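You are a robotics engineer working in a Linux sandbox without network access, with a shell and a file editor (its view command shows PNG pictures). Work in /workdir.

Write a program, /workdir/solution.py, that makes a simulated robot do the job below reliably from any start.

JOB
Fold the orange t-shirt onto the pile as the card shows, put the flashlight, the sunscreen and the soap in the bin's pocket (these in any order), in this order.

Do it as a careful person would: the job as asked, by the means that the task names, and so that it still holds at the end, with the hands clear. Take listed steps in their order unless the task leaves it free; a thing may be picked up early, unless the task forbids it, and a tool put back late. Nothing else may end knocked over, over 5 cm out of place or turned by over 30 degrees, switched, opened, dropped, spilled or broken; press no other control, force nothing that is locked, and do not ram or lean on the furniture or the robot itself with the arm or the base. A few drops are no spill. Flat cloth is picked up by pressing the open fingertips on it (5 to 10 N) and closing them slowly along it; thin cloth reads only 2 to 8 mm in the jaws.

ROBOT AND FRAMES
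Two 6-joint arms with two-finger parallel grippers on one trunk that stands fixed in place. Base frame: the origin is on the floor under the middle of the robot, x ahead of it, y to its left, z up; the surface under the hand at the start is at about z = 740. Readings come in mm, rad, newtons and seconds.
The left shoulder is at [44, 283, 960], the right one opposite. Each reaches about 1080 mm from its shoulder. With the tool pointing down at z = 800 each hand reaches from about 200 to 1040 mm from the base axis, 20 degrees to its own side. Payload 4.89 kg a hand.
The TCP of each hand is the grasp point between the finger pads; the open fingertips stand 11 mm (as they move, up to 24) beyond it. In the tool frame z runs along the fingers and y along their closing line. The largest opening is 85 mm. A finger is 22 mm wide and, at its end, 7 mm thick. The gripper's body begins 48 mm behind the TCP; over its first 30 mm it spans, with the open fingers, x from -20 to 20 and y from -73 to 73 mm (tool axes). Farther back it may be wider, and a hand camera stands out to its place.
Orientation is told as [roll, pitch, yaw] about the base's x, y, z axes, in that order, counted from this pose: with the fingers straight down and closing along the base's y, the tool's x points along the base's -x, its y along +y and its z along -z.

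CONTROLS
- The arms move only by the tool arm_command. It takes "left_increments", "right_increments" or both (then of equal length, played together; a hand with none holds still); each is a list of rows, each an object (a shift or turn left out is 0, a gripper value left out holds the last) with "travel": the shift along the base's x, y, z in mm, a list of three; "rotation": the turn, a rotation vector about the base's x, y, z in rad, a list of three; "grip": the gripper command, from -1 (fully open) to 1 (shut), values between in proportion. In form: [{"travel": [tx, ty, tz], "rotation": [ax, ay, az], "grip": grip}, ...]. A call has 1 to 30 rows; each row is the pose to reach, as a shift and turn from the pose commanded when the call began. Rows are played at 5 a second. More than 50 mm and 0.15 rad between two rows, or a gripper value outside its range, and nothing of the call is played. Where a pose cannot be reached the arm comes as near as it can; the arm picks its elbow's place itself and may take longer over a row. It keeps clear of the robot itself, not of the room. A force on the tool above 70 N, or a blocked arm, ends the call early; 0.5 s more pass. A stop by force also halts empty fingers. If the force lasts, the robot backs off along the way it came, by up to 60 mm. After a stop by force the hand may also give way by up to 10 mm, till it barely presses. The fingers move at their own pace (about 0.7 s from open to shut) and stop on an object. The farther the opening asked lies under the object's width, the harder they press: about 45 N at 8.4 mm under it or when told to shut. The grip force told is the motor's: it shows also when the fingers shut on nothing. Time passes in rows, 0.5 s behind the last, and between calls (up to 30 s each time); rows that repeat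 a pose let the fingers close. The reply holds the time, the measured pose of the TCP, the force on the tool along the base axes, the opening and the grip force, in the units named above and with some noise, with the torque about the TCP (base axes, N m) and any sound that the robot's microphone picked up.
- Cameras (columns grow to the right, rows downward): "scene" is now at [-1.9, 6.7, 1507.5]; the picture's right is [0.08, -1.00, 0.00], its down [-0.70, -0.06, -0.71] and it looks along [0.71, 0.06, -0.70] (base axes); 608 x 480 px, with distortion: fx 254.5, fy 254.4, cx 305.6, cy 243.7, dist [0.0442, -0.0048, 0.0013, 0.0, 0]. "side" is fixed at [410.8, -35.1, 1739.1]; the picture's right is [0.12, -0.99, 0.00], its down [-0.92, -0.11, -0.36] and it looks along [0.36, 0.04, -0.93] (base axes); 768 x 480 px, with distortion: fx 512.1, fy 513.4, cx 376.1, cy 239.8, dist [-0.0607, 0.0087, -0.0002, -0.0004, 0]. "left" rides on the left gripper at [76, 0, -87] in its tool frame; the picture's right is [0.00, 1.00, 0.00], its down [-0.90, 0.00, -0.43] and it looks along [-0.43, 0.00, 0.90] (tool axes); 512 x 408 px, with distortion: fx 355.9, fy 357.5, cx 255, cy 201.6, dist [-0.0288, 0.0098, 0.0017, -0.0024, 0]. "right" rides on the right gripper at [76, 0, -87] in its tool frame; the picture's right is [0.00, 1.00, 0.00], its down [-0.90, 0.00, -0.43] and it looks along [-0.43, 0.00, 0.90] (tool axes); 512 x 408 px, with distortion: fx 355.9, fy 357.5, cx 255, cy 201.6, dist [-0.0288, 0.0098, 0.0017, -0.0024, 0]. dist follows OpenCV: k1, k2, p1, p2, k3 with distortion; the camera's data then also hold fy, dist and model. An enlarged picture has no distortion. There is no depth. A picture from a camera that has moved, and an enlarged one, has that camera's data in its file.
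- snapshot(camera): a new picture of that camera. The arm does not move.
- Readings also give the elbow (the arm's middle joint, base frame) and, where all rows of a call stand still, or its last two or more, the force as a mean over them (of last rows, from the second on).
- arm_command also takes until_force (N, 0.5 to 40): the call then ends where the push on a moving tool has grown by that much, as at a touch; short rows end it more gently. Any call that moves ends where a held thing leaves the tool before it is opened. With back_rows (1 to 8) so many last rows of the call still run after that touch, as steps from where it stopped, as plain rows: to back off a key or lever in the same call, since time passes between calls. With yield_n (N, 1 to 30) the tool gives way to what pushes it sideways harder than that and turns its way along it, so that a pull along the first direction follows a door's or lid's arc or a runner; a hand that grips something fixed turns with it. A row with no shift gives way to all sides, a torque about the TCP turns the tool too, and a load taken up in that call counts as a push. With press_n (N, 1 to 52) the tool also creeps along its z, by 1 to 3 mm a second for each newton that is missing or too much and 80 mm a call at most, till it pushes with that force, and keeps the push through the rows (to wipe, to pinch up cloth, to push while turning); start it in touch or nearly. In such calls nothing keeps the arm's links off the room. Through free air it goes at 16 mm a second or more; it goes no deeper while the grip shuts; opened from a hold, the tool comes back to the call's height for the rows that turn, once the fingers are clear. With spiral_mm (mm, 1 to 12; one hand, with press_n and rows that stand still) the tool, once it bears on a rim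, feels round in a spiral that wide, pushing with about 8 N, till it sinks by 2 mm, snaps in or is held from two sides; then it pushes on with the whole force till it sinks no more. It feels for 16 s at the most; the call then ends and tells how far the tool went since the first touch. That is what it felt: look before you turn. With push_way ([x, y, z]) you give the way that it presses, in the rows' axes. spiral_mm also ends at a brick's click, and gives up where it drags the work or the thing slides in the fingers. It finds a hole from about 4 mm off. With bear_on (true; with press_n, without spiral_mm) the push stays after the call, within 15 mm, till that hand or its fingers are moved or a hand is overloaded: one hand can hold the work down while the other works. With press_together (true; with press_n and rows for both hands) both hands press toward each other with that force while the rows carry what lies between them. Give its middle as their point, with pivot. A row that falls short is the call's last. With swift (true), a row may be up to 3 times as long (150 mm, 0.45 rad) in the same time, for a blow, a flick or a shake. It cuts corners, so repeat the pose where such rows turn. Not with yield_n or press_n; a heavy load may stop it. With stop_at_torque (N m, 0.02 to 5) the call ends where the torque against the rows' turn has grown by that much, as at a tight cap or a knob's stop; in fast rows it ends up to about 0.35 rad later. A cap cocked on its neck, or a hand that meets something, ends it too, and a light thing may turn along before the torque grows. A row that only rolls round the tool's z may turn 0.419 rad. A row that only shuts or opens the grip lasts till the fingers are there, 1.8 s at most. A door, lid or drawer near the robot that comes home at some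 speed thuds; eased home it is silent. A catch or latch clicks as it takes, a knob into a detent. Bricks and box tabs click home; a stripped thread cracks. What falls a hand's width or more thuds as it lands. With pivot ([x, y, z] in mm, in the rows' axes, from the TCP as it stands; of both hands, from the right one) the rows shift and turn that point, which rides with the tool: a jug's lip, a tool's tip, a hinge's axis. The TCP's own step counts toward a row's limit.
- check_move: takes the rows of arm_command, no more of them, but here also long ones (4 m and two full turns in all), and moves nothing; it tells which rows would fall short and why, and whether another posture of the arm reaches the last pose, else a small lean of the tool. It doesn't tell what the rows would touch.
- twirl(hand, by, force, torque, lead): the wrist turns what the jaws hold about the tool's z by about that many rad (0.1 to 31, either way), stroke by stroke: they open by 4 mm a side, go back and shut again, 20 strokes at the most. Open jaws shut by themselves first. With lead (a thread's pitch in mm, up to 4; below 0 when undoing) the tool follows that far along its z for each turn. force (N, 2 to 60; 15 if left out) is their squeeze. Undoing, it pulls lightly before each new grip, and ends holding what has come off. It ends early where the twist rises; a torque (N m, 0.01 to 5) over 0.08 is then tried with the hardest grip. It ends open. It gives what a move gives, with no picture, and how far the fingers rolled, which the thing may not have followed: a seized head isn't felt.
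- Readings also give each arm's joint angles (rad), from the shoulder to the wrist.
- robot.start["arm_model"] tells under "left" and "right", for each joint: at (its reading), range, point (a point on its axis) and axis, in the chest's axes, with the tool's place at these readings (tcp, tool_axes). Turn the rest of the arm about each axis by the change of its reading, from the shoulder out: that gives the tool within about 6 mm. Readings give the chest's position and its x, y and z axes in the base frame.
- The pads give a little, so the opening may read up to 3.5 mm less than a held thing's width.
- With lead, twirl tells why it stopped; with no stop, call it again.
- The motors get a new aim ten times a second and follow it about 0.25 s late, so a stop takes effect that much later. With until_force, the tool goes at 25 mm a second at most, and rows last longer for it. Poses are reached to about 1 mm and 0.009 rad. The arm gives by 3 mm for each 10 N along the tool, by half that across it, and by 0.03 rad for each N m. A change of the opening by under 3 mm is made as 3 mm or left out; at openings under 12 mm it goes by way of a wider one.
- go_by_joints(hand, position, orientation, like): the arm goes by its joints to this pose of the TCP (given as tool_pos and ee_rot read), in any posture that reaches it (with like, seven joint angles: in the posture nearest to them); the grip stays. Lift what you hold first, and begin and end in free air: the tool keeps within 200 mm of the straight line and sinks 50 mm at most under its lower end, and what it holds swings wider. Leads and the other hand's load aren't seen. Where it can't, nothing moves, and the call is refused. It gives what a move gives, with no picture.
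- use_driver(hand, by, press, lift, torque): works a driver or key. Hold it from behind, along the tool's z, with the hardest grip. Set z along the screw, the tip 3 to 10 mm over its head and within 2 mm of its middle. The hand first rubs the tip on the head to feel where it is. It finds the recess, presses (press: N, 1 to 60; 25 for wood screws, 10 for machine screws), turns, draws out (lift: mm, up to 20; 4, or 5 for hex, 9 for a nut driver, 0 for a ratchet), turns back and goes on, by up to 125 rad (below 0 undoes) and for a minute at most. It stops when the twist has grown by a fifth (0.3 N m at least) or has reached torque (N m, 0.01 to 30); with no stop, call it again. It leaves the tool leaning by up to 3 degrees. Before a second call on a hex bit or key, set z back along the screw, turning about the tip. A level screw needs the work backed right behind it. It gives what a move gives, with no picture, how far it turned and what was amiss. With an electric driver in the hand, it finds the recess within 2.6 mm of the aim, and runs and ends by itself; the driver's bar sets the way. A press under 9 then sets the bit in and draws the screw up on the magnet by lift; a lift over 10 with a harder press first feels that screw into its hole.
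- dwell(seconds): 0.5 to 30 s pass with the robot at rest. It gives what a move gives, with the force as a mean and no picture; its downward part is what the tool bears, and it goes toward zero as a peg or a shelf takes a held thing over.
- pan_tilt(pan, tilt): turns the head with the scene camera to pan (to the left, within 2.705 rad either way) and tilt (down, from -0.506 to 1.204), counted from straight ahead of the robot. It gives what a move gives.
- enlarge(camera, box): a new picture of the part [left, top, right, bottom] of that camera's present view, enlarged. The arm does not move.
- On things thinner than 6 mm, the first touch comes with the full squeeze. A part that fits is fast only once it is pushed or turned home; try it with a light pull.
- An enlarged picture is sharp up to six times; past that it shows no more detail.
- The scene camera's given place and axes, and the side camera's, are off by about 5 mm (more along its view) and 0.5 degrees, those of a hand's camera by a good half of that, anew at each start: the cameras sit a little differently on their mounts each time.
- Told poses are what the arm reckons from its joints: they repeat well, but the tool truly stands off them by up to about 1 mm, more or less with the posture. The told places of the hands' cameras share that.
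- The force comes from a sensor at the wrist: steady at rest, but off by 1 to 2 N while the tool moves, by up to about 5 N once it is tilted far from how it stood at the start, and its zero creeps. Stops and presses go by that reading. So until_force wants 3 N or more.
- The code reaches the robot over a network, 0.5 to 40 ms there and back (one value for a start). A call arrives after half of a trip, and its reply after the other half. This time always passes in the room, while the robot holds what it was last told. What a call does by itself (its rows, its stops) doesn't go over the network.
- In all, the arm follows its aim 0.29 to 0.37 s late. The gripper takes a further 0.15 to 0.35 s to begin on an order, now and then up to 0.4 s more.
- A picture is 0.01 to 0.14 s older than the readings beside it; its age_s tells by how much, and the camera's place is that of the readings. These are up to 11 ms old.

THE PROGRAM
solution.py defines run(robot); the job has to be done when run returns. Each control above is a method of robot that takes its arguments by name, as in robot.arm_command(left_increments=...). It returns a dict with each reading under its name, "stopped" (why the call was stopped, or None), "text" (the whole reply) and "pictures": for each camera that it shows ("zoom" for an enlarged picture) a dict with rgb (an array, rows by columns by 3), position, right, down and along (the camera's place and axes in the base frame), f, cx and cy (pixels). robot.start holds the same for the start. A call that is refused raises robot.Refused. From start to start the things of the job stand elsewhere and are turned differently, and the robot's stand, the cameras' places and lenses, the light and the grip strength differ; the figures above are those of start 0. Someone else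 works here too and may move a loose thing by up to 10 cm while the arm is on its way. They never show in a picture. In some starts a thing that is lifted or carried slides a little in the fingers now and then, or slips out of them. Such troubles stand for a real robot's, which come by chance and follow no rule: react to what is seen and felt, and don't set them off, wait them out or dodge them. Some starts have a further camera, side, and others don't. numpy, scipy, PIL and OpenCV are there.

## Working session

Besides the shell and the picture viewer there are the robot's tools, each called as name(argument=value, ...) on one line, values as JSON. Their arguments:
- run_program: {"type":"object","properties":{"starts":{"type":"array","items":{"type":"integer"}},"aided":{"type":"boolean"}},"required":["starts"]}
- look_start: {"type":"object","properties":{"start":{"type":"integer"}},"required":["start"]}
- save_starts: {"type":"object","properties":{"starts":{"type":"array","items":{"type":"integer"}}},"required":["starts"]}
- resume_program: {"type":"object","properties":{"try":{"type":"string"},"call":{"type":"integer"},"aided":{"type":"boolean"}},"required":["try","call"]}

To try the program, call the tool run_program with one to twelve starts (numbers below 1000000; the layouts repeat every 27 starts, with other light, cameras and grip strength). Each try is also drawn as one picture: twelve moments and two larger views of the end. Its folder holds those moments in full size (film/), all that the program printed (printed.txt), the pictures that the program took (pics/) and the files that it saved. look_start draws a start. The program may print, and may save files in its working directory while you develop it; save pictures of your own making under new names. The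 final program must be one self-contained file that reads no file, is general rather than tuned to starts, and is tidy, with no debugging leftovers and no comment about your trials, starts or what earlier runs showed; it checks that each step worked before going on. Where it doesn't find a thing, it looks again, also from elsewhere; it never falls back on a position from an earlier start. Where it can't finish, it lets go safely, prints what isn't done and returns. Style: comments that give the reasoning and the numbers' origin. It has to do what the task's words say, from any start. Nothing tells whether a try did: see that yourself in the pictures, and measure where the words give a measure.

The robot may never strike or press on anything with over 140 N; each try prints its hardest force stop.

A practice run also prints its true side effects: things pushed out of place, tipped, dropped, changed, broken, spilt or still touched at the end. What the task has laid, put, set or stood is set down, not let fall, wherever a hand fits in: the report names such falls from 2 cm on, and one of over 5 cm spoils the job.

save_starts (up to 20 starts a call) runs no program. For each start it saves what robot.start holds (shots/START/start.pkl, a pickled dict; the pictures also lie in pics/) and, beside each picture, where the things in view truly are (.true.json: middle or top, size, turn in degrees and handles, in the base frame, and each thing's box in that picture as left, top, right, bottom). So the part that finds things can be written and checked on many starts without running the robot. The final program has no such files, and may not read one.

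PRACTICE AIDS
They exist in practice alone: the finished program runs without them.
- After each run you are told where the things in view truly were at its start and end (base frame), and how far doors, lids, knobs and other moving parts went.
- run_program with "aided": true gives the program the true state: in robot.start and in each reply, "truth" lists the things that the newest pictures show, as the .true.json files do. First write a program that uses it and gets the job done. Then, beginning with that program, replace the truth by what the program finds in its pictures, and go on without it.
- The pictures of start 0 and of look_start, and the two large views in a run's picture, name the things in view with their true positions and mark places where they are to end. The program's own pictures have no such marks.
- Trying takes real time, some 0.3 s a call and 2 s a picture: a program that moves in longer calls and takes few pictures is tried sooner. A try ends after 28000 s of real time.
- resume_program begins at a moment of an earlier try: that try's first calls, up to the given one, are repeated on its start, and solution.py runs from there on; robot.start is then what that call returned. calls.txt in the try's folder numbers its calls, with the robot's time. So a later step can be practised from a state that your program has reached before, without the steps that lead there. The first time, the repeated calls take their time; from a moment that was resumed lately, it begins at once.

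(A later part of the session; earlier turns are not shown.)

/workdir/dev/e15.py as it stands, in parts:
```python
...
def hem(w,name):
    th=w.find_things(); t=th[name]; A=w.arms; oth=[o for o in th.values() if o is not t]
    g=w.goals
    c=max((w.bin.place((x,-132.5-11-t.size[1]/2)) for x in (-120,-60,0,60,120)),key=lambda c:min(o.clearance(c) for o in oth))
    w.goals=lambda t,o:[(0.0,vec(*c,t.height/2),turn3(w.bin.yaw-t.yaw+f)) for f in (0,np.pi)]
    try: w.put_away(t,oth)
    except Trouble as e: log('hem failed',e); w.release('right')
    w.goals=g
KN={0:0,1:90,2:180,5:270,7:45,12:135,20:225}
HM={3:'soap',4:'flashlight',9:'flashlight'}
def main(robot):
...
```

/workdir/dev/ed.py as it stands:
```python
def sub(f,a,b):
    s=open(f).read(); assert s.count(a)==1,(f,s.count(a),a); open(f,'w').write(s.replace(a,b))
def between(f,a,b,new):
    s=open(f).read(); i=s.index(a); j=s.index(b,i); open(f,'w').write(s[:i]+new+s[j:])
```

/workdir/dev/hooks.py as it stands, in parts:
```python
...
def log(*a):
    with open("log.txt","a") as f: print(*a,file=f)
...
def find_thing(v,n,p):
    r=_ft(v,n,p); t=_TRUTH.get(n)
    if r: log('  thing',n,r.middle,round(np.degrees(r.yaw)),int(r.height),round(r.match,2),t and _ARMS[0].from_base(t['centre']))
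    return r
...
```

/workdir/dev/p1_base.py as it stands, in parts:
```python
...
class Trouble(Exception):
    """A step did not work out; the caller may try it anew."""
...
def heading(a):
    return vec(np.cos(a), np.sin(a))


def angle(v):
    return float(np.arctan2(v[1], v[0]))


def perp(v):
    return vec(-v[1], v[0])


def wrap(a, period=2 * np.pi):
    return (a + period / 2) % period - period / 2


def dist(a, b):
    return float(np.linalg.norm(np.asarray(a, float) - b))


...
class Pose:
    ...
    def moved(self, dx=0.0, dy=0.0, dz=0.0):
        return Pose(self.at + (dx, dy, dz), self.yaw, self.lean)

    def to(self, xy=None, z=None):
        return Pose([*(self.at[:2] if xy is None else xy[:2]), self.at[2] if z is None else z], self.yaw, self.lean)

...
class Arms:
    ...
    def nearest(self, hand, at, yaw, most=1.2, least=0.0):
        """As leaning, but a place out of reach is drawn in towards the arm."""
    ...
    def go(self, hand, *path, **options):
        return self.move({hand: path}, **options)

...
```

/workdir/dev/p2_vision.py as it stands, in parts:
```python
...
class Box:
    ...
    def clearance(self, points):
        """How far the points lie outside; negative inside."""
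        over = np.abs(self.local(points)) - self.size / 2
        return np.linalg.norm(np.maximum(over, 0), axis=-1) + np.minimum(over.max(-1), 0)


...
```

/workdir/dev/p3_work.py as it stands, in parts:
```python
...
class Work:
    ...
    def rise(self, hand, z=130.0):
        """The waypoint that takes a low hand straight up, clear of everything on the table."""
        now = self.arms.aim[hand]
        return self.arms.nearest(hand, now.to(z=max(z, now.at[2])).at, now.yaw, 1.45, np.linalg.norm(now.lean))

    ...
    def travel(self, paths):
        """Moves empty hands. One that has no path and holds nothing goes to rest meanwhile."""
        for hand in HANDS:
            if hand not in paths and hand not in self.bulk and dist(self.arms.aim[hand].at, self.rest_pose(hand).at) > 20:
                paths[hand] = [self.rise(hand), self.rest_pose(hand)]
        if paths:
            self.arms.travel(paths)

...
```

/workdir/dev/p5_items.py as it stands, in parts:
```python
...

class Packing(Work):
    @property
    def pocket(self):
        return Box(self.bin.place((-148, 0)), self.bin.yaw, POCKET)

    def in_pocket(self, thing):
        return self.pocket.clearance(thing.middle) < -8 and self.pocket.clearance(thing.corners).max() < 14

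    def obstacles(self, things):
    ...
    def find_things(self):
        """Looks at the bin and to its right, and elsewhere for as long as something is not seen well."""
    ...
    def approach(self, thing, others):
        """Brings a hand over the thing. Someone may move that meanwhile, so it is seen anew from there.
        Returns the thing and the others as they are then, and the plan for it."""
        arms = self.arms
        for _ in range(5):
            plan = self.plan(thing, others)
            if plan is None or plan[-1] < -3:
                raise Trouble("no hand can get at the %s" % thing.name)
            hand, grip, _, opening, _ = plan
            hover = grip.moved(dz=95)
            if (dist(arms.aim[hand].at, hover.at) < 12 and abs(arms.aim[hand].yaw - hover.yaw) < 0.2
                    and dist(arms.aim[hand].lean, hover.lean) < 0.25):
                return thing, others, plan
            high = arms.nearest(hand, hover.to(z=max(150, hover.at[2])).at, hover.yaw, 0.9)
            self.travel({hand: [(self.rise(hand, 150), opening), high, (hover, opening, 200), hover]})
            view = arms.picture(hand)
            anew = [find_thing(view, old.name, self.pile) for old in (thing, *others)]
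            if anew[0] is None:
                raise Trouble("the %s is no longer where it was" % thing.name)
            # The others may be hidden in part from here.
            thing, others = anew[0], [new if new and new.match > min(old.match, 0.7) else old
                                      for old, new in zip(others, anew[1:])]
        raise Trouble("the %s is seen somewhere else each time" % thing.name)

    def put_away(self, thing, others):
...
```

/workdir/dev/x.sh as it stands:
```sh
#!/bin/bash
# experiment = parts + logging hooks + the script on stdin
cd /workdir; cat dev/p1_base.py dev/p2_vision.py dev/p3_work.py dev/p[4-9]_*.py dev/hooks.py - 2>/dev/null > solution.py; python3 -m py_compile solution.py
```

run_program(starts=[0,1,2,5,7,12,20,3,4,9,47,52], aided=true)

```text
start 0: the program ran to its end; ended at 123 s after 69 calls; force stops 0; side effects: none; picture: runs/023_start0/film.png
truly, at the start (base frame, mm): orange t-shirt middle [921.0, 360.0, 766.0], its own corners (two of the hem, then the upper outer ends) [[939.0, 356.0, 741.0], [899.0, 409.0, 741.0], [873.0, 443.0, 745.0], [995.0, 295.0, 741.0]], the middle of its top edge [908.0, 475.0, 741.0], 24% lying open; flashlight middle [763.0, -334.0, 755.0], turned -36.0 degrees; bin's pocket top [674.0, 46.0, 744.0], turned 170.0 degrees; sunscreen middle [883.0, -295.0, 787.0], turned -111.0 degrees; soap middle [758.0, -204.0, 754.0], turned -84.0 degrees
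truly, at the end (base frame, mm): orange t-shirt middle [921.0, 360.0, 766.0], its own corners (two of the hem, then the upper outer ends) [[939.0, 356.0, 741.0], [899.0, 409.0, 741.0], [873.0, 443.0, 745.0], [995.0, 295.0, 741.0]], the middle of its top edge [908.0, 475.0, 741.0], 24% lying open; flashlight middle [656.0, -18.0, 759.0], turned -28.0 degrees; bin's pocket top [673.0, 46.0, 744.0], turned 170.0 degrees; sunscreen middle [687.0, 152.0, 791.0], turned -10.0 degrees; soap middle [676.0, 89.0, 758.0], turned -10.0 degrees
left out []

start 1: the program ran to its end; ended at 130 s after 72 calls; force stops 0; side effects: none; picture: runs/023_start1/film.png
truly, at the start (base frame, mm): orange t-shirt middle [932.0, 203.0, 766.0], its own corners (two of the hem, then the upper outer ends) [[947.0, 192.0, 741.0], [929.0, 256.0, 741.0], [917.0, 296.0, 745.0], [977.0, 115.0, 741.0]], the middle of its top edge [961.0, 314.0, 741.0], 23% lying open; flashlight middle [922.0, -415.0, 755.0], turned 94.0 degrees; bin's pocket top [701.0, -131.0, 744.0], turned -177.0 degrees; sunscreen middle [907.0, -311.0, 787.0], turned -160.0 degrees; soap middle [736.0, -391.0, 754.0], turned -66.0 degrees; camp bin middle [849.0, -123.0, 758.0], turned -87.0 degrees; folded green t-shirt middle [902.0, -123.0, 775.0], turned -86.0 degrees; folded green t-shirt middle [903.0, -117.0, 754.0], turned -88.0 degrees
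truly, at the end (base frame, mm): orange t-shirt middle [932.0, 203.0, 766.0], its own corners (two of the hem, then the upper outer ends) [[947.0, 192.0, 741.0], [929.0, 256.0, 741.0], [917.0, 296.0, 745.0], [977.0, 115.0, 741.0]], the middle of its top edge [961.0, 314.0, 741.0], 23% lying open; flashlight middle [704.0, -189.0, 759.0], turned 20.0 degrees; bin's pocket top [701.0, -131.0, 744.0], turned -177.0 degrees; sunscreen middle [694.0, -25.0, 791.0], turned -177.0 degrees; soap middle [699.0, -90.0, 758.0], turned 3.0 degrees
left out []

start 2: the program ran to its end; ended at 106 s after 61 calls; force stops 0; side effects: none; picture: runs/023_start2/film.png
truly, at the start (base frame, mm): orange t-shirt middle [939.0, 279.0, 766.0], its own corners (two of the hem, then the upper outer ends) [[957.0, 277.0, 741.0], [912.0, 326.0, 741.0], [883.0, 356.0, 745.0], [1018.0, 221.0, 741.0]], the middle of its top edge [914.0, 392.0, 741.0], 24% lying open; flashlight middle [948.0, -303.0, 755.0], turned 61.0 degrees; bin's pocket top [724.0, -33.0, 744.0], turned 168.0 degrees; sunscreen middle [867.0, -358.0, 787.0], turned 44.0 degrees; soap middle [736.0, -376.0, 754.0], turned -57.0 degrees
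truly, at the end (base frame, mm): orange t-shirt middle [939.0, 279.0, 766.0], its own corners (two of the hem, then the upper outer ends) [[957.0, 277.0, 741.0], [912.0, 326.0, 741.0], [883.0, 356.0, 745.0], [1018.0, 221.0, 741.0]], the middle of its top edge [914.0, 392.0, 741.0], 24% lying open; flashlight middle [706.0, -93.0, 759.0], turned 150.0 degrees; bin's pocket top [724.0, -33.0, 744.0], turned 168.0 degrees; sunscreen middle [743.0, 66.0, 791.0], turned 168.0 degrees; soap middle [728.0, 4.0, 758.0], turned -12.0 degrees
left out []

start 5: the program ran to its end; ended at 70 s after 45 calls; force stops 0; side effects: none; picture: runs/023_start5/film.png
truly, at the start (base frame, mm): orange t-shirt middle [874.0, 290.0, 766.0], its own corners (two of the hem, then the upper outer ends) [[893.0, 289.0, 741.0], [843.0, 334.0, 741.0], [811.0, 362.0, 745.0], [959.0, 240.0, 741.0]], the middle of its top edge [839.0, 400.0, 741.0], 24% lying open; flashlight middle [634.0, -335.0, 755.0], turned -159.0 degrees; bin's pocket top [691.0, -151.0, 744.0], turned -176.0 degrees; sunscreen middle [819.0, -326.0, 787.0], turned 97.0 degrees; soap middle [738.0, -379.0, 754.0], turned 107.0 degrees
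truly, at the end (base frame, mm): orange t-shirt middle [874.0, 290.0, 766.0], its own corners (two of the hem, then the upper outer ends) [[893.0, 289.0, 741.0], [843.0, 334.0, 741.0], [811.0, 362.0, 745.0], [959.0, 240.0, 741.0]], the middle of its top edge [839.0, 400.0, 741.0], 24% lying open; flashlight middle [695.0, -222.0, 759.0], turned -155.0 degrees; bin's pocket top [691.0, -151.0, 744.0], turned -176.0 degrees; sunscreen middle [682.0, -53.0, 791.0], turned 5.0 degrees; soap middle [686.0, -117.0, 758.0], turned -176.0 degrees
left out []

start 7: the program ran to its end; ended at 77 s after 45 calls; force stops 0; side effects: none; picture: runs/023_start7/film.png
truly, at the start (base frame, mm): orange t-shirt middle [930.0, 312.0, 766.0], its own corners (two of the hem, then the upper outer ends) [[947.0, 304.0, 741.0], [918.0, 364.0, 741.0], [899.0, 402.0, 745.0], [990.0, 234.0, 741.0]], the middle of its top edge [938.0, 427.0, 741.0], 24% lying open; flashlight middle [897.0, -264.0, 755.0], turned 71.0 degrees; bin's pocket top [725.0, 51.0, 744.0], turned 172.0 degrees; sunscreen middle [938.0, -358.0, 787.0], turned -134.0 degrees; soap middle [778.0, -239.0, 754.0], turned 99.0 degrees
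truly, at the end (base frame, mm): orange t-shirt middle [930.0, 312.0, 766.0], its own corners (two of the hem, then the upper outer ends) [[947.0, 304.0, 741.0], [918.0, 364.0, 741.0], [899.0, 402.0, 745.0], [990.0, 234.0, 741.0]], the middle of its top edge [938.0, 427.0, 741.0], 24% lying open; flashlight middle [721.0, -14.0, 759.0], turned 150.0 degrees; bin's pocket top [726.0, 51.0, 744.0], turned 172.0 degrees; sunscreen middle [743.0, 151.0, 791.0], turned -9.0 degrees; soap middle [735.0, 85.0, 758.0], turned 173.0 degrees
left out []

start 12: the program ran to its end; ended at 153 s after 87 calls; force stops 0; side effects: none; picture: runs/023_start12/film.png
truly, at the start (base frame, mm): orange t-shirt middle [916.0, 324.0, 766.0], its own corners (two of the hem, then the upper outer ends) [[933.0, 316.0, 741.0], [904.0, 376.0, 741.0], [886.0, 414.0, 745.0], [975.0, 245.0, 741.0]], the middle of its top edge [926.0, 439.0, 741.0], 24% lying open; flashlight middle [901.0, -216.0, 755.0], turned -95.0 degrees; bin's pocket top [733.0, -6.0, 744.0], turned -173.0 degrees; sunscreen middle [773.0, -347.0, 787.0], turned 1.0 degrees; soap middle [723.0, -258.0, 754.0], turned -55.0 degrees
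truly, at the end (base frame, mm): orange t-shirt middle [916.0, 324.0, 766.0], its own corners (two of the hem, then the upper outer ends) [[933.0, 316.0, 741.0], [904.0, 376.0, 741.0], [886.0, 414.0, 745.0], [975.0, 245.0, 741.0]], the middle of its top edge [926.0, 439.0, 741.0], 24% lying open; flashlight middle [741.0, -76.0, 759.0], turned -19.0 degrees; bin's pocket top [733.0, -6.0, 744.0], turned -173.0 degrees; sunscreen middle [720.0, 95.0, 791.0], turned 6.0 degrees; soap middle [726.0, 29.0, 758.0], turned 6.0 degrees
the sunscreen is seen somewhere else each time
left out []

start 20: the program ran to its end; ended at 112 s after 68 calls; force stops 0; side effects: none; picture: runs/023_start20/film.png
truly, at the start (base frame, mm): orange t-shirt middle [802.0, 281.0, 766.0], its own corners (two of the hem, then the upper outer ends) [[819.0, 273.0, 741.0], [790.0, 333.0, 741.0], [770.0, 371.0, 745.0], [863.0, 203.0, 741.0]], the middle of its top edge [810.0, 396.0, 741.0], 24% lying open; flashlight middle [798.0, -392.0, 755.0], turned -97.0 degrees; bin's pocket top [687.0, -140.0, 744.0], turned -165.0 degrees; sunscreen middle [958.0, -384.0, 787.0], turned 20.0 degrees; soap middle [661.0, -392.0, 754.0], turned 121.0 degrees
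truly, at the end (base frame, mm): orange t-shirt middle [802.0, 281.0, 766.0], its own corners (two of the hem, then the upper outer ends) [[819.0, 273.0, 741.0], [790.0, 333.0, 741.0], [770.0, 371.0, 745.0], [863.0, 203.0, 741.0]], the middle of its top edge [810.0, 396.0, 741.0], 24% lying open; flashlight middle [706.0, -207.0, 759.0], turned -139.0 degrees; bin's pocket top [687.0, -140.0, 744.0], turned -165.0 degrees; sunscreen middle [662.0, -40.0, 791.0], turned 15.0 degrees; soap middle [680.0, -105.0, 758.0], turned -166.0 degrees
the sunscreen is not in the fingers
left out []

start 3: the program ran to its end; ended at 72 s after 45 calls; force stops 0; side effects: none; picture: runs/023_start3/film.png
truly, at the start (base frame, mm): orange t-shirt middle [866.0, 328.0, 766.0], its own corners (two of the hem, then the upper outer ends) [[885.0, 325.0, 741.0], [840.0, 374.0, 741.0], [812.0, 405.0, 745.0], [946.0, 269.0, 741.0]], the middle of its top edge [843.0, 440.0, 741.0], 24% lying open; flashlight middle [803.0, -352.0, 755.0], turned -154.0 degrees; bin's pocket top [758.0, -52.0, 744.0], turned -174.0 degrees; sunscreen middle [719.0, -332.0, 787.0], turned 68.0 degrees; soap middle [850.0, -259.0, 754.0], turned 90.0 degrees
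truly, at the end (base frame, mm): orange t-shirt middle [866.0, 328.0, 766.0], its own corners (two of the hem, then the upper outer ends) [[885.0, 325.0, 741.0], [840.0, 374.0, 741.0], [812.0, 405.0, 745.0], [946.0, 269.0, 741.0]], the middle of its top edge [843.0, 440.0, 741.0], 24% lying open; flashlight middle [763.0, -120.0, 759.0], turned -9.0 degrees; bin's pocket top [758.0, -52.0, 744.0], turned -174.0 degrees; sunscreen middle [742.0, 50.0, 791.0], turned 6.0 degrees; soap middle [750.0, -13.0, 758.0], turned -174.0 degrees
left out []

start 4: the program ran to its end; ended at 74 s after 45 calls; force stops 0; side effects: none; picture: runs/023_start4/film.png
truly, at the start (base frame, mm): orange t-shirt middle [914.0, 257.0, 766.0], its own corners (two of the hem, then the upper outer ends) [[931.0, 249.0, 741.0], [902.0, 309.0, 741.0], [883.0, 347.0, 745.0], [974.0, 179.0, 741.0]], the middle of its top edge [923.0, 372.0, 741.0], 24% lying open; flashlight middle [942.0, -351.0, 755.0], turned 13.0 degrees; bin's pocket top [646.0, -109.0, 744.0], turned 179.0 degrees; sunscreen middle [734.0, -287.0, 787.0], turned -159.0 degrees; soap middle [717.0, -439.0, 754.0], turned 118.0 degrees
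truly, at the end (base frame, mm): orange t-shirt middle [914.0, 257.0, 766.0], its own corners (two of the hem, then the upper outer ends) [[931.0, 249.0, 741.0], [902.0, 309.0, 741.0], [883.0, 347.0, 745.0], [974.0, 179.0, 741.0]], the middle of its top edge [923.0, 372.0, 741.0], 24% lying open; flashlight middle [647.0, -176.0, 759.0], turned 24.0 degrees; bin's pocket top [646.0, -109.0, 744.0], turned 179.0 degrees; sunscreen middle [649.0, -10.0, 791.0], turned 179.0 degrees; soap middle [648.0, -79.0, 758.0], turned 178.0 degrees
left out []

start 9: the program ran to its end; ended at 75 s after 45 calls; force stops 0; side effects: none; picture: runs/023_start9/film.png
truly, at the start (base frame, mm): orange t-shirt middle [812.0, 377.0, 766.0], its own corners (two of the hem, then the upper outer ends) [[831.0, 379.0, 741.0], [776.0, 417.0, 741.0], [741.0, 440.0, 745.0], [903.0, 338.0, 741.0]], the middle of its top edge [764.0, 482.0, 741.0], 24% lying open; flashlight middle [846.0, -229.0, 755.0], turned 100.0 degrees; bin's pocket top [670.0, -20.0, 744.0], turned -171.0 degrees; sunscreen middle [658.0, -257.0, 787.0], turned 42.0 degrees; soap middle [713.0, -342.0, 754.0], turned 109.0 degrees
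truly, at the end (base frame, mm): orange t-shirt middle [812.0, 377.0, 766.0], its own corners (two of the hem, then the upper outer ends) [[831.0, 379.0, 741.0], [776.0, 417.0, 741.0], [741.0, 440.0, 745.0], [903.0, 338.0, 741.0]], the middle of its top edge [764.0, 482.0, 741.0], 24% lying open; flashlight middle [683.0, -83.0, 759.0], turned 171.0 degrees; bin's pocket top [670.0, -20.0, 744.0], turned -171.0 degrees; sunscreen middle [657.0, 76.0, 791.0], turned 9.0 degrees; soap middle [667.0, 7.0, 758.0], turned -172.0 degrees
left out []

start 47: the program ran to its end; ended at 66 s after 41 calls; force stops 0; side effects: none; picture: runs/023_start47/film.png
truly, at the start (base frame, mm): orange t-shirt middle [802.0, 281.0, 766.0], its own corners (two of the hem, then the upper outer ends) [[819.0, 274.0, 741.0], [789.0, 333.0, 741.0], [770.0, 371.0, 745.0], [863.0, 204.0, 741.0]], the middle of its top edge [810.0, 396.0, 741.0], 24% lying open; flashlight middle [798.0, -392.0, 755.0], turned -97.0 degrees; bin's pocket top [687.0, -140.0, 744.0], turned -165.0 degrees; sunscreen middle [958.0, -383.0, 787.0], turned 20.0 degrees; soap middle [661.0, -392.0, 754.0], turned 121.0 degrees; camp bin middle [830.0, -102.0, 758.0], turned -75.0 degrees; folded green t-shirt middle [882.0, -91.0, 775.0], turned -74.0 degrees; folded green t-shirt middle [881.0, -83.0, 754.0], turned -77.0 degrees
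truly, at the end (base frame, mm): orange t-shirt middle [802.0, 281.0, 766.0], its own corners (two of the hem, then the upper outer ends) [[819.0, 274.0, 741.0], [789.0, 333.0, 741.0], [770.0, 371.0, 745.0], [863.0, 204.0, 741.0]], the middle of its top edge [810.0, 396.0, 741.0], 24% lying open; flashlight middle [710.0, -212.0, 759.0], turned -2.0 degrees; bin's pocket top [687.0, -140.0, 744.0], turned -165.0 degrees; sunscreen middle [663.0, -45.0, 791.0], turned 14.0 degrees; soap middle [683.0, -111.0, 758.0], turned -165.0 degrees
left out []

start 52: the program ran to its end; ended at 69 s after 41 calls; force stops 0; side effects: none; picture: runs/023_start52/film.png
truly, at the start (base frame, mm): orange t-shirt middle [850.0, 407.0, 766.0], its own corners (two of the hem, then the upper outer ends) [[867.0, 400.0, 741.0], [836.0, 459.0, 741.0], [815.0, 496.0, 745.0], [913.0, 331.0, 741.0]], the middle of its top edge [854.0, 522.0, 741.0], 24% lying open; flashlight middle [797.0, -329.0, 755.0], turned -170.0 degrees; bin's pocket top [661.0, 11.0, 744.0], turned 174.0 degrees; sunscreen middle [948.0, -256.0, 787.0], turned -168.0 degrees; soap middle [738.0, -237.0, 754.0], turned -160.0 degrees; camp bin middle [808.0, -4.0, 758.0], turned -96.0 degrees; folded green t-shirt middle [861.0, -12.0, 775.0], turned -94.0 degrees; folded green t-shirt middle [859.0, -13.0, 754.0], turned -97.0 degrees
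truly, at the end (base frame, mm): orange t-shirt middle [850.0, 407.0, 766.0], its own corners (two of the hem, then the upper outer ends) [[867.0, 400.0, 741.0], [836.0, 459.0, 741.0], [815.0, 496.0, 745.0], [913.0, 331.0, 741.0]], the middle of its top edge [854.0, 522.0, 741.0], 24% lying open; flashlight middle [649.0, -58.0, 759.0], turned -159.0 degrees; bin's pocket top [661.0, 11.0, 744.0], turned 174.0 degrees; sunscreen middle [670.0, 111.0, 791.0], turned 175.0 degrees; soap middle [662.0, 48.0, 758.0], turned -6.0 degrees
left out []
```

```bash
cd /workdir/runs; for s in 0 12 20; do echo == $s; sed -n '/BEGIN/,$p' 023_start$s/log.txt | grep "plan sun\|thing sun\|TROUBLE\|STOP\|draw" | cut -c1-170 | head -42; done
```

```text
== 0
  thing sunscreen [ 364.3 -497.3] 339 26 0.95 [ 368.  -502.3   13. ]
  plan sunscreen ('right', array([ 364.3, -497.3,    5. ]), 2.78, array([ 0., -0.]), array([ 360., -490.,    5.]), 0.14, array([-0., -0.]), (np.float64(72.0), 8))
  thing sunscreen [ 319.4 -474.5] 3 94 0.32 [ 368.  -502.3   13. ]
[17] arm_ put_away<pack<main real=48 t=27.9 R[  95. -203.    8.] y-1.7 l0.00 F[-0.2  0.1  2. ] w25.6 STOP touch
  thing sunscreen [ 364.2 -497.5] 339 26 0.95 [ 368.  -502.3   13. ]
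  plan sunscreen ('right', array([ 364.2, -497.5,    5. ]), 2.78, array([ 0., -0.]), array([ 360., -505.,    5.]), 0.12, array([-0., -0.]), (np.float64(72.0), 8))
  plan sunscreen ('right', array([ 364.2, -497.5,    5. ]), 2.78, array([ 0., -0.]), array([ 360., -505.,    5.]), 0.12, array([-0., -0.]), (np.float64(72.0), 8))
  thing sunscreen [ 370.4 -504. ] 339 26 0.96 [ 368.  -502.3   13. ]
  plan sunscreen ('right', array([ 370.4, -504. ,    5. ]), 2.78, array([ 0., -0.]), array([ 375., -505.,    5.]), 0.12, array([-0., -0.]), (np.float64(72.0), 8))
  thing sunscreen [ 370.1 -504.1] 339 26 0.94 [ 368.  -502.3   13. ]
[29] arm_ put_away<pack<main real=83 t=51.7 R[ 375. -504.    5.] y0.1 l0.00 F[-0.2 -0.4  1. ] w44.1 STOP touch
  thing sunscreen [ 370.2 -498.5] 186 26 0.9 [ 378.  -504.2   13. ]
  plan sunscreen ('right', array([ 377.4, -497.8,   11.2]), 0.1, array([0.6, 0.1]), array([ 375.6, -503.3,   39.8]), -1.9, array([0.3, 0.9]), (np.float64(72.0), 8))
  plan sunscreen ('right', array([ 377.4, -497.8,   11.2]), 0.1, array([0.6, 0.1]), array([ 375.6, -503.3,   39.8]), -1.9, array([0.3, 0.9]), (np.float64(72.0), 8))
  thing sunscreen [ 374.2 -501.4] 186 26 0.89 [ 378.  -504.2   13. ]
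  plan sunscreen ('right', array([ 381.3, -500.6,   11.2]), 0.1, array([0.6, 0.1]), array([ 375.6, -503.3,   39.8]), -1.9, array([0.3, 0.9]), (np.float64(72.0), 8))
  thing sunscreen [ 374.7 -501.7] 186 26 0.82 [ 378.  -504.2   13. ]
[41] arm_ put_away<pack<main real=119 t=74.1 R[ 376. -504.   43.] y-1.9 l0.97 F[ 3.7  2.8 -1.8] w44.1 STOP touch
  thing sunscreen [ 370.1 -500.2] 159 94 0.88 [ 376.  -504.2   47. ]
  plan sunscreen ('right', array([ 370.1, -500.2,   49. ]), -0.37, array([-0.,  0.]), array([123.5, -37.4,  53. ]), -0.17, array([-0.,  0.]), (np.float64(54.0), 8))
  plan sunscreen ('right', array([ 370.1, -500.2,   49. ]), -0.37, array([-0.,  0.]), array([123.5, -37.4,  53. ]), -0.17, array([-0.,  0.]), (np.float64(54.0), 8))
  thing sunscreen [ 375.1 -502.5] 159 94 0.89 [ 376.  -504.2   47. ]
  plan sunscreen ('right', array([ 375.1, -502.5,   49. ]), -0.37, array([-0.,  0.]), array([123.5, -37.4,  53. ]), -0.17, array([-0.,  0.]), (np.float64(54.0), 8))
  thing sunscreen [ 376.2 -503.4] 159 94 0.91 [ 376.  -504.2   47. ]
[53] arm_ put_away<pack<main real=153 t=97.4 R[123. -38.  53.] y-0.2 l0.00 F[-0.5  0.3  0.8] w26.0 STOP touch
  thing sunscreen [123.2 -30.7] 174 94 0.89 [124.1 -37.7  51. ]
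[65] arm_ put_away<pack<main real=184 t=118.0 R[ 113. -102.   13.] y1.4 l0.01 F[0.1 0.2 1.9] w52.1 STOP touch
  thing sunscreen [123.  -30.4] 174 94 0.89 [124.1 -37.7  51. ]
TROUBLE left out []
== 12
  thing sunscreen [ 144.7 -456.2] 114 26 0.8 [ 145.7 -448.9   30. ]
  plan sunscreen ('right', array([ 147.6, -462.7,   11.2]), -1.15, array([ 0.2, -0.5]), array([ 196. , -473.5,   39.8]), -2.15, array([0.5, 0.8]), (np.float64(62.0), 8))
  thing sunscreen [ 156.8 -440.3] 156 94 0.44 [ 145.7 -448.9   30. ]
[17] arm_ put_away<pack<main real=52 t=29.6 R[ 114. -231.    9.] y1.7 l0.00 F[-0.1  0.4  0.5] w26.4 STOP touch
  thing sunscreen [ 145.8 -456. ] 111 26 0.81 [ 145.7 -448.9   30. ]
  plan sunscreen ('right', array([ 148.4, -462.8,   11.2]), -1.2, array([ 0.2, -0.6]), array([ 224.4, -473.3,   39.8]), -1.2, array([-0.3,  0.9]), (np.float64(62.0), np.f
  plan sunscreen ('right', array([ 148.4, -462.8,   11.2]), -1.2, array([ 0.2, -0.6]), array([ 224.4, -473.3,   39.8]), -1.2, array([-0.3,  0.9]), (np.float64(62.0), np.f
  thing sunscreen [ 148.8 -460.4] 114 26 0.61 [ 145.7 -448.9   30. ]
  plan sunscreen ('right', array([ 152.2, -468. ,   12.1]), 1.99, array([ 0.3, -0.6]), array([ 225.5, -474.2,   38.6]), 0.99, array([0.5, 0.7]), (np.float64(72.0), 8))
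  thing sunscreen [ 146.1 -445.3] 114 26 0.95 [ 145.7 -448.9   30. ]
  plan sunscreen ('right', array([ 148. , -452.4,   14.2]), -1.15, array([ 0.2, -0.6]), array([ 223.4, -474.5,   39.8]), -2.57, array([0.8, 0.6]), (np.float64(72.0), np.f
  thing sunscreen [ 143.3 -445.3] 78 94 0.52 [ 145.7 -448.9   30. ]
  plan sunscreen ('right', array([ 143.3, -445.3,   49. ]), 1.36, array([-0., -0.]), array([ 96.2, -66.8,  53. ]), 0.11, array([-0., -0.]), (np.float64(54.0), 8))
  thing sunscreen [ 148.4 -445.1] 111 26 0.92 [ 145.7 -448.9   30. ]
  plan sunscreen ('right', array([ 149.9, -452.3,   14.2]), -1.2, array([ 0.1, -0.6]), array([ 208.4, -474.4,   39.8]), -2.63, array([0.8, 0.5]), (np.float64(72.0), np.fl
  thing sunscreen [ 144.3 -446.8] 81 94 0.54 [ 145.7 -448.9   30. ]
TROUBLE the sunscreen is seen somewhere else each time
  thing sunscreen [ 145.3 -455.9] 108 26 0.81 [ 145.7 -448.9   30. ]
  plan sunscreen ('right', array([ 147.5, -462.7,   11.2]), -1.26, array([ 0.2, -0.6]), array([ 224.4, -458.3,   39.8]), -1.26, array([-0.3,  0.9]), (np.float64(62.0), np
  plan sunscreen ('right', array([ 147.5, -462.7,   11.2]), -1.26, array([ 0.2, -0.6]), array([ 224.4, -458.3,   39.8]), -1.26, array([-0.3,  0.9]), (np.float64(62.0), np
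  thing sunscreen [ 146.4 -461.3] 123 26 0.62 [ 145.7 -448.9   30. ]
  plan sunscreen ('right', array([ 151. , -468.4,   12.1]), 2.15, array([ 0.4, -0.6]), array([ 225.4, -459.2,   38.6]), 1.15, array([0.4, 0.8]), (np.float64(72.0), 8))
  thing sunscreen [ 145.8 -445.6] 117 26 0.94 [ 145.7 -448.9   30. ]
  plan sunscreen ('right', array([ 149.6, -453. ,   12.1]), 2.04, array([ 0.3, -0.6]), array([ 225. , -459.1,   38.6]), 1.54, array([0. , 0.9]), (np.float64(62.0), np.flo
  thing sunscreen [ 146.1 -446.6] 114 26 0.94 [ 145.7 -448.9   30. ]
  plan sunscreen ('right', array([ 150. , -455.4,   12.9]), 1.99, array([ 0.3, -0.7]), array([ 225. , -459.9,   37.4]), 1.99, array([-0.3,  0.7]), (np.float64(62.0), np.f
  thing sunscreen [ 145.8 -446.4] 117 26 0.92 [ 145.7 -448.9   30. ]
[47] arm_ put_away<pack<main real=132 t=84.3 R[ 224. -460.   46.] y2.0 l0.77 F[-0.6  0.3  0.2] w44.4 STOP touch
  thing sunscreen [ 242.1 -515.9] 294 26 0.97 [ 246.5 -507.3   13. ]
  plan sunscreen ('right', array([ 238.7, -508.2,   12.1]), -1.15, array([-0.3,  0.6]), array([ 240.4, -475.8,   38.6]), -1.15, array([ 0.4, -0.8]), (np.float64(72.0), 8)
  thing sunscreen [ 215.1 -495. ] 144 94 0.6 [ 246.5 -507.3   13. ]
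[59] arm_ put_away<pack<main real=162 t=105.5 R[ 103. -133.   14.] y1.7 l0.01 F[-0.5 -0.1  0.5] w52.0 STOP touch
  thing sunscreen [ 241.9 -515. ] 294 26 0.97 [ 246.5 -507.3   13. ]
  plan sunscreen ('right', array([ 238.5, -507.3,   12.1]), -1.15, array([-0.3,  0.6]), array([ 240.4, -475.8,   38.6]), -1.15, array([ 0.4, -0.8]), (np.float64(72.0), 8)
  plan sunscreen ('right', array([ 238.5, -507.3,   12.1]), -1.15, array([-0.3,  0.6]), array([ 240.4, -475.8,   38.6]), -1.15, array([ 0.4, -0.8]), (np.float64(72.0), 8)
  thing sunscreen [ 246.7 -513.7] 294 26 0.95 [ 246.5 -507.3   13. ]
  plan sunscreen ('right', array([ 243.3, -506. ,   12.1]), -1.15, array([-0.3,  0.6]), array([ 240.4, -475.8,   38.6]), -1.15, array([ 0.4, -0.8]), (np.float64(72.0), 8)
  thing sunscreen [ 247.4 -513.9] 294 26 0.94 [ 246.5 -507.3   13. ]
[71] arm_ put_away<pack<main real=193 t=126.7 R[ 240. -477.   45.] y-1.2 l0.87 F[-0.8  1.3 -0.7] w44.0 STOP touch
  thing sunscreen [ 233.8 -477.8] 27 94 0.93 [ 238.6 -471.3   47. ]
  plan sunscreen ('right', array([ 233.8, -477.8,   49. ]), 0.47, array([-0., -0.]), array([ 95.9, -67.1,  53. ]), 0.11, array([-0., -0.]), (np.float64(54.0), 8))
  plan sunscreen ('right', array([ 233.8, -477.8,   49. ]), 0.47, array([-0., -0.]), array([ 95.9, -67.1,  53. ]), 0.11, array([-0., -0.]), (np.float64(54.0), 8))
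== 20
  thing sunscreen [ 392.6 -463.6] 21 94 0.91 [ 389.  -461.7   47. ]
  plan sunscreen ('right', array([ 393.7, -463.2,   49. ]), 0.37, array([0.1, 0. ]), array([  95.8, -116.5,   53. ]), 0.26, array([0.1, 0. ]), (np.float64(54.0), 8))
  plan sunscreen ('right', array([ 393.7, -463.2,   49. ]), 0.37, array([0.1, 0. ]), array([  95.8, -116.5,   53. ]), 0.26, array([0.1, 0. ]), (np.float64(54.0), 8))
  thing sunscreen [ 388.9 -460.2] 21 94 0.87 [ 389.  -461.7   47. ]
  plan sunscreen ('right', array([ 390. , -459.8,   49. ]), 0.37, array([0.1, 0. ]), array([  95.8, -116.5,   53. ]), 0.26, array([0.1, 0. ]), (np.float64(54.0), 8))
  thing sunscreen [ 389.8 -460. ] 21 94 0.93 [ 389.  -461.7   47. ]
[16] arm_ put_away<pack<main real=36 t=21.7 R[ 340. -447.  109.] y0.4 l0.11 F[0.7 0.3 0.9] w0.0 STOP stopped in row 5 (right hand): the held thing left the tool; the comm
TROUBLE the sunscreen is not in the fingers
  thing sunscreen [ 325.4 -422.7] 177 26 0.9 [ 322.2 -421.5   13. ]
  plan sunscreen ('right', array([ 332.5, -424.3,   14.2]), -0.05, array([ 0.6, -0.1]), array([ 358.4, -430.5,   39.8]), -1.97, array([0.3, 0.9]), (np.float64(72.0), 8))
  thing sunscreen [ 349.6 -421.3] 27 26 0.67 [ 322.2 -421.5   13. ]
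[28] arm_ put_away<pack<main real=63 t=41.4 R[ 138. -279.    9.] y1.8 l0.00 F[ 0.6 -0.   1.9] w25.6 STOP touch
  thing sunscreen [ 324.7 -422.8] 177 26 0.9 [ 322.2 -421.5   13. ]
  plan sunscreen ('right', array([ 331.9, -423.1,   11.2]), -0.05, array([ 0.6, -0. ]), array([ 330.8, -428.4,   39.8]), -2.05, array([0.4, 0.9]), (np.float64(72.0), 8))
  plan sunscreen ('right', array([ 331.9, -423.1,   11.2]), -0.05, array([ 0.6, -0. ]), array([ 330.8, -428.4,   39.8]), -2.05, array([0.4, 0.9]), (np.float64(72.0), 8))
  thing sunscreen [ 321.5 -420.1] 177 26 0.9 [ 322.2 -421.5   13. ]
  plan sunscreen ('right', array([ 328.7, -420.5,   11.2]), -0.05, array([ 0.6, -0. ]), array([ 315.8, -413.4,   39.8]), -2.05, array([0.4, 0.9]), (np.float64(72.0), 8))
  thing sunscreen [ 323.9 -419.2] 174 26 0.84 [ 322.2 -421.5   13. ]
[40] arm_ put_away<pack<main real=93 t=64.0 R[ 316. -413.   41.] y-2.0 l0.97 F[1.5 0.9 1.3] w44.5 STOP touch
  thing sunscreen [ 317.6 -414.8] 153 94 0.86 [ 315.2 -414.4   47. ]
  plan sunscreen ('right', array([ 317.6, -414.8,   49. ]), -0.47, array([-0.,  0.]), array([  94.5, -116.9,   53. ]), 0.26, array([-0., -0.]), (np.float64(54.0), 8))
  plan sunscreen ('right', array([ 317.6, -414.8,   49. ]), -0.47, array([-0.,  0.]), array([  94.5, -116.9,   53. ]), 0.26, array([-0., -0.]), (np.float64(54.0), 8))
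  thing sunscreen [ 315.6 -413.4] 150 94 0.84 [ 315.2 -414.4   47. ]
  plan sunscreen ('right', array([ 315.6, -413.4,   49. ]), -0.52, array([-0.,  0.]), array([  94.5, -116.9,   53. ]), 0.26, array([-0., -0.]), (np.float64(54.0), 8))
  thing sunscreen [ 317.6 -414.7] 150 94 0.91 [ 315.2 -414.4   47. ]
[52] arm_ put_away<pack<main real=131 t=86.6 R[  94. -117.   53.] y0.3 l0.00 F[ 0.5 -0.1  1.5] w26.0 STOP touch
  thing sunscreen [  95.6 -113.3] 12 94 0.85 [  94.3 -116.6   51. ]
[64] arm_ put_away<pack<main real=161 t=106.8 R[ 112. -181.   13.] y1.8 l0.00 F[0.8 0.3 1. ] w52.4 STOP touch
  thing sunscreen [  95.3 -112.3] 15 94 0.74 [  94.3 -116.6   51. ]
TROUBLE left out []
```

```bash
cd /workdir/runs; for s in 3 4 9 5 7; do echo == $s;  grep "plan \|TROUBLE\|STOP\|draw\|BEGIN\|hem" 023_start$s/log.txt | cut -c1-170 | head -9; done
```

```text
== 3
  plan soap ('right', array([ 229.9, -376.8,   14.3]), 0.0, array([0.5, 0. ]), array([ 422.5, -309.6,   14.3]), 0.11, array([0.5, 0.1]), (np.float64(80.0), np.float64(-4.
hem failed no hand can get at the soap
[6] arm_ release<hem<main real=9 t=6.2 R[  58. -288.  494.] y0.0 l0.07 F[ 0.5 -0.2 -0.1] w85.3
[7] arm_ release<hem<main real=10 t=7.9 R[  58. -288.  576.] y0.0 l0.07 F[-0.1 -0.1 -0.1] w85.3 TEXT right : row 5 (row 5: joint 3 at its end (1 is at the shoulder); shor
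BEGIN
  plan sunscreen ('right', array([  93.1, -449.1,   49. ]), 1.2, array([-0., -0.]), array([121.5, -67.5,  53. ]), 0.11, array([-0., -0.]), (np.float64(54.0), 8))
  plan soap ('right', array([ 224.2, -376.3,    9. ]), -0.05, array([-0.,  0.]), array([ 128.7, -133.1,   13. ]), -1.46, array([-0.,  0.]), (np.float64(80.0), np.float64(
  plan flashlight ('right', array([ 178.4, -466.5,    5. ]), -2.72, array([ 0., -0.]), array([ 139.8, -234.5,    9. ]), -1.46, array([0., 0.]), (np.float64(58.0), 8))
  plan sunscreen ('right', array([  93.1, -449.1,   49. ]), 1.2, array([-0., -0.]), array([121.5, -67.5,  53. ]), 0.11, array([-0., -0.]), (np.float64(54.0), 8))
== 4
  plan flashlight ('right', array([ 377.4, -377.1,    5. ]), 0.26, array([-0.,  0.]), array([ 345.5, -300.9,    5. ]), -0.02, array([-0.,  0.]), (np.float64(58.0), np.flo
hem failed no hand can get at the flashlight
[6] arm_ release<hem<main real=9 t=6.6 R[  58. -290.  494.] y0.0 l0.06 F[0.1 0.3 0.9] w85.2
[7] arm_ release<hem<main real=12 t=8.2 R[  58. -290.  588.] y0.0 l0.06 F[-0.1 -0.3  0.3] w85.2
BEGIN
  plan sunscreen ('right', array([ 169.7, -312.6,   49. ]), 0.37, array([-0., -0.]), array([ 84.1, -32.5,  53. ]), -0.02, array([-0.,  0.]), (np.float64(54.0), 8))
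  plan soap ('right', array([ 151.8, -463.3,    9. ]), 0.47, array([-0., -0.]), array([ 82.4, -98.5,  13. ]), 1.55, array([-0., -0.]), (np.float64(80.0), np.float64(4.999
  plan flashlight ('right', array([ 378.3, -376.8,    5. ]), 0.21, array([-0.,  0.]), array([  79.9, -200.5,    9. ]), 1.55, array([-0., -0.]), (np.float64(58.0), 8))
  plan sunscreen ('right', array([ 169.7, -312.6,   49. ]), 0.37, array([-0., -0.]), array([ 84.1, -32.5,  53. ]), -0.02, array([-0.,  0.]), (np.float64(54.0), 8))
== 9
  plan flashlight ('right', array([ 281.8, -398.4,    7.2]), -1.41, array([ 0. , -0.2]), array([ 397.9, -300.1,    7.2]), 0.15, array([0.2, 0. ]), (np.float64(58.0), np.f
hem failed no hand can get at the flashlight
[6] arm_ release<hem<main real=12 t=6.7 R[  59. -290.  493.] y0.0 l0.06 F[-0.1  0.  -0.2] w85.3
[7] arm_ release<hem<main real=15 t=8.4 R[  59. -290.  588.] y0.0 l0.06 F[-0.5  0.1 -0.1] w85.3
BEGIN
  plan sunscreen ('right', array([  92.7, -419. ,   49. ]), 0.79, array([-0., -0.]), array([ 91.2, -80.9,  53. ]), 0.15, array([-0., -0.]), (np.float64(54.0), 8))
  plan soap ('right', array([ 147.9, -505.6,    9. ]), 0.42, array([-0., -0.]), array([ 100.9, -146.2,   13. ]), 1.72, array([ 0., -0.]), (np.float64(80.0), np.float64(5.
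  plan flashlight ('right', array([ 281.6, -396. ,    5. ]), -1.41, array([0., 0.]), array([ 115.9, -247.1,    9. ]), -1.42, array([0., 0.]), (np.float64(58.0), 8))
  plan sunscreen ('right', array([  92.7, -419. ,   49. ]), 0.79, array([-0., -0.]), array([ 91.2, -80.9,  53. ]), 0.15, array([-0., -0.]), (np.float64(54.0), 8))
== 5
BEGIN
  plan sunscreen ('right', array([ 248.2, -412.1,   49. ]), 1.47, array([-0., -0.]), array([114.2, -55.4,  53. ]), 0.07, array([-0., -0.]), (np.float64(54.0), 8))
  plan soap ('right', array([ 168.8, -386.3,    9. ]), 0.26, array([-0., -0.]), array([ 119. , -121.2,   13. ]), 1.64, array([ 0., -0.]), (np.float64(80.0), np.float64(4.
  plan flashlight ('right', array([  63.5, -339.5,    5. ]), -1.52, array([0., 0.]), array([ 126.5, -222.9,    9. ]), -1.5, array([0., 0.]), (np.float64(58.0), 8))
  plan sunscreen ('right', array([ 248.2, -412.1,   49. ]), 1.47, array([-0., -0.]), array([114.2, -55.4,  53. ]), 0.07, array([-0., -0.]), (np.float64(54.0), 8))
  plan sunscreen ('right', array([ 251.2, -408.4,   49. ]), 1.52, array([-0., -0.]), array([114.2, -55.4,  53. ]), 0.07, array([-0., -0.]), (np.float64(54.0), 8))
[17] arm_ put_away<pack<main real=47 t=27.2 R[114. -56.  60.] y0.1 l0.00 F[-0.2  0.9  0.6] w26.0 STOP touch
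  plan soap ('right', array([ 168.9, -386.7,    9. ]), 0.31, array([-0., -0.]), array([ 119.7, -121.6,   13. ]), 1.64, array([ 0., -0.]), (np.float64(80.0), np.float64(4.
  plan flashlight ('right', array([  63.7, -339.6,    5. ]), -1.52, array([0., 0.]), array([ 127.2, -223.3,    9. ]), -1.5, array([0., 0.]), (np.float64(58.0), 8))
== 7
BEGIN
  plan sunscreen ('right', array([ 380. , -492.6,   49. ]), -0.21, array([ 0.2, -0. ]), array([127.7, -32.9,  53. ]), 1.45, array([0. , 0.2]), (np.float64(72.0), 8))
  plan soap ('right', array([ 170.3, -429.7,    9. ]), 0.1, array([-0., -0.]), array([ 119.2, -100.8,   13. ]), 1.45, array([-0., -0.]), (np.float64(80.0), np.float64(4.9
  plan flashlight ('right', array([ 288.7, -455.1,    5. ]), 1.31, array([-0., -0.]), array([ 106.6, -202. ,    9. ]), 1.45, array([-0., -0.]), (np.float64(58.0), 8))
  plan sunscreen ('right', array([ 380. , -492.6,   49. ]), -0.21, array([ 0.2, -0. ]), array([127.7, -32.9,  53. ]), 1.45, array([0. , 0.2]), (np.float64(72.0), 8))
  plan sunscreen ('right', array([ 373.1, -489.4,   49. ]), -0.21, array([ 0.2, -0. ]), array([127.7, -32.9,  53. ]), 1.45, array([0. , 0.2]), (np.float64(72.0), 8))
[17] arm_ put_away<pack<main real=51 t=30.0 R[127. -33.  53.] y1.4 l0.20 F[ 0.4 -0.4  0.5] w44.3 STOP touch
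  plan soap ('right', array([ 170.4, -429.6,    9. ]), 0.21, array([-0., -0.]), array([ 119.7, -100.5,   13. ]), 1.45, array([-0., -0.]), (np.float64(80.0), np.float64(4.
  plan flashlight ('right', array([ 289.4, -455.4,    5. ]), 1.31, array([-0., -0.]), array([ 107. , -201.7,    9. ]), 1.45, array([-0., -0.]), (np.float64(58.0), 8))
```

```bash
cd /workdir/dev; python3 - <<'E'
from ed import *
between('p5_items.py','''            anew = [find_thing''','''        raise Trouble("the %s is seen somewhere''','''            seen = find_thing(view, thing.name, self.pile)
            if seen is None:
                raise Trouble("the %s is no longer where it was" % thing.name)
            thing = seen if dist(seen.middle, thing.middle) > 30 else better(thing, seen)
            others = [better(other, find_thing(view, other.name, self.pile)) for other in others]
''')
sub('p5_items.py','''class Packing(Work):''','''def better(old, new):
    """The newer sighting of a thing, unless that was hidden in part."""
    return new if new and new.match > min(old.match, 0.7) else old


class Packing(Work):''')
sub('e15.py','''    try: w.put_away(t,oth)''','''    pl=w.plan; w.plan=lambda *a:(*pl(*a)[:-1],8)
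    try: w.put_away(t,oth)''')
sub('e15.py','w.goals=g\n','''w.goals=g; w.plan=pl
    t=w.find_things()[name]; d=perp(heading(w.bin.yaw)); g=w.bin.clearance(t.corners).min(); log('gap',g)
    p=A.nearest('right',(*(t.middle-(t.size[1]/2+22)*d),10),wrap(angle(d),np.pi),0.3)
    w.travel({'right':[(w.rise('right',150),0.0),p.to(z=150),(p,0.0,150)]})
    A.go('right',p.moved(*((13+g)*d),0),p.moved(*((13+g)*d),0),p.moved(*((8+g)*d),60),speed=25)
''')
sub('e15.py',"KN={0:0,1:90,2:180,5:270,7:45,12:135,20:225}\nHM={3:'soap',4:'flashlight',9:'flashlight'}","KN={12:135,5:180,7:140}\nHM={3:'soap',4:'flashlight',9:'flashlight',8:'soap',15:'flashlight'}")
E
./x.sh < e15.py
```

```text
(no output)
```

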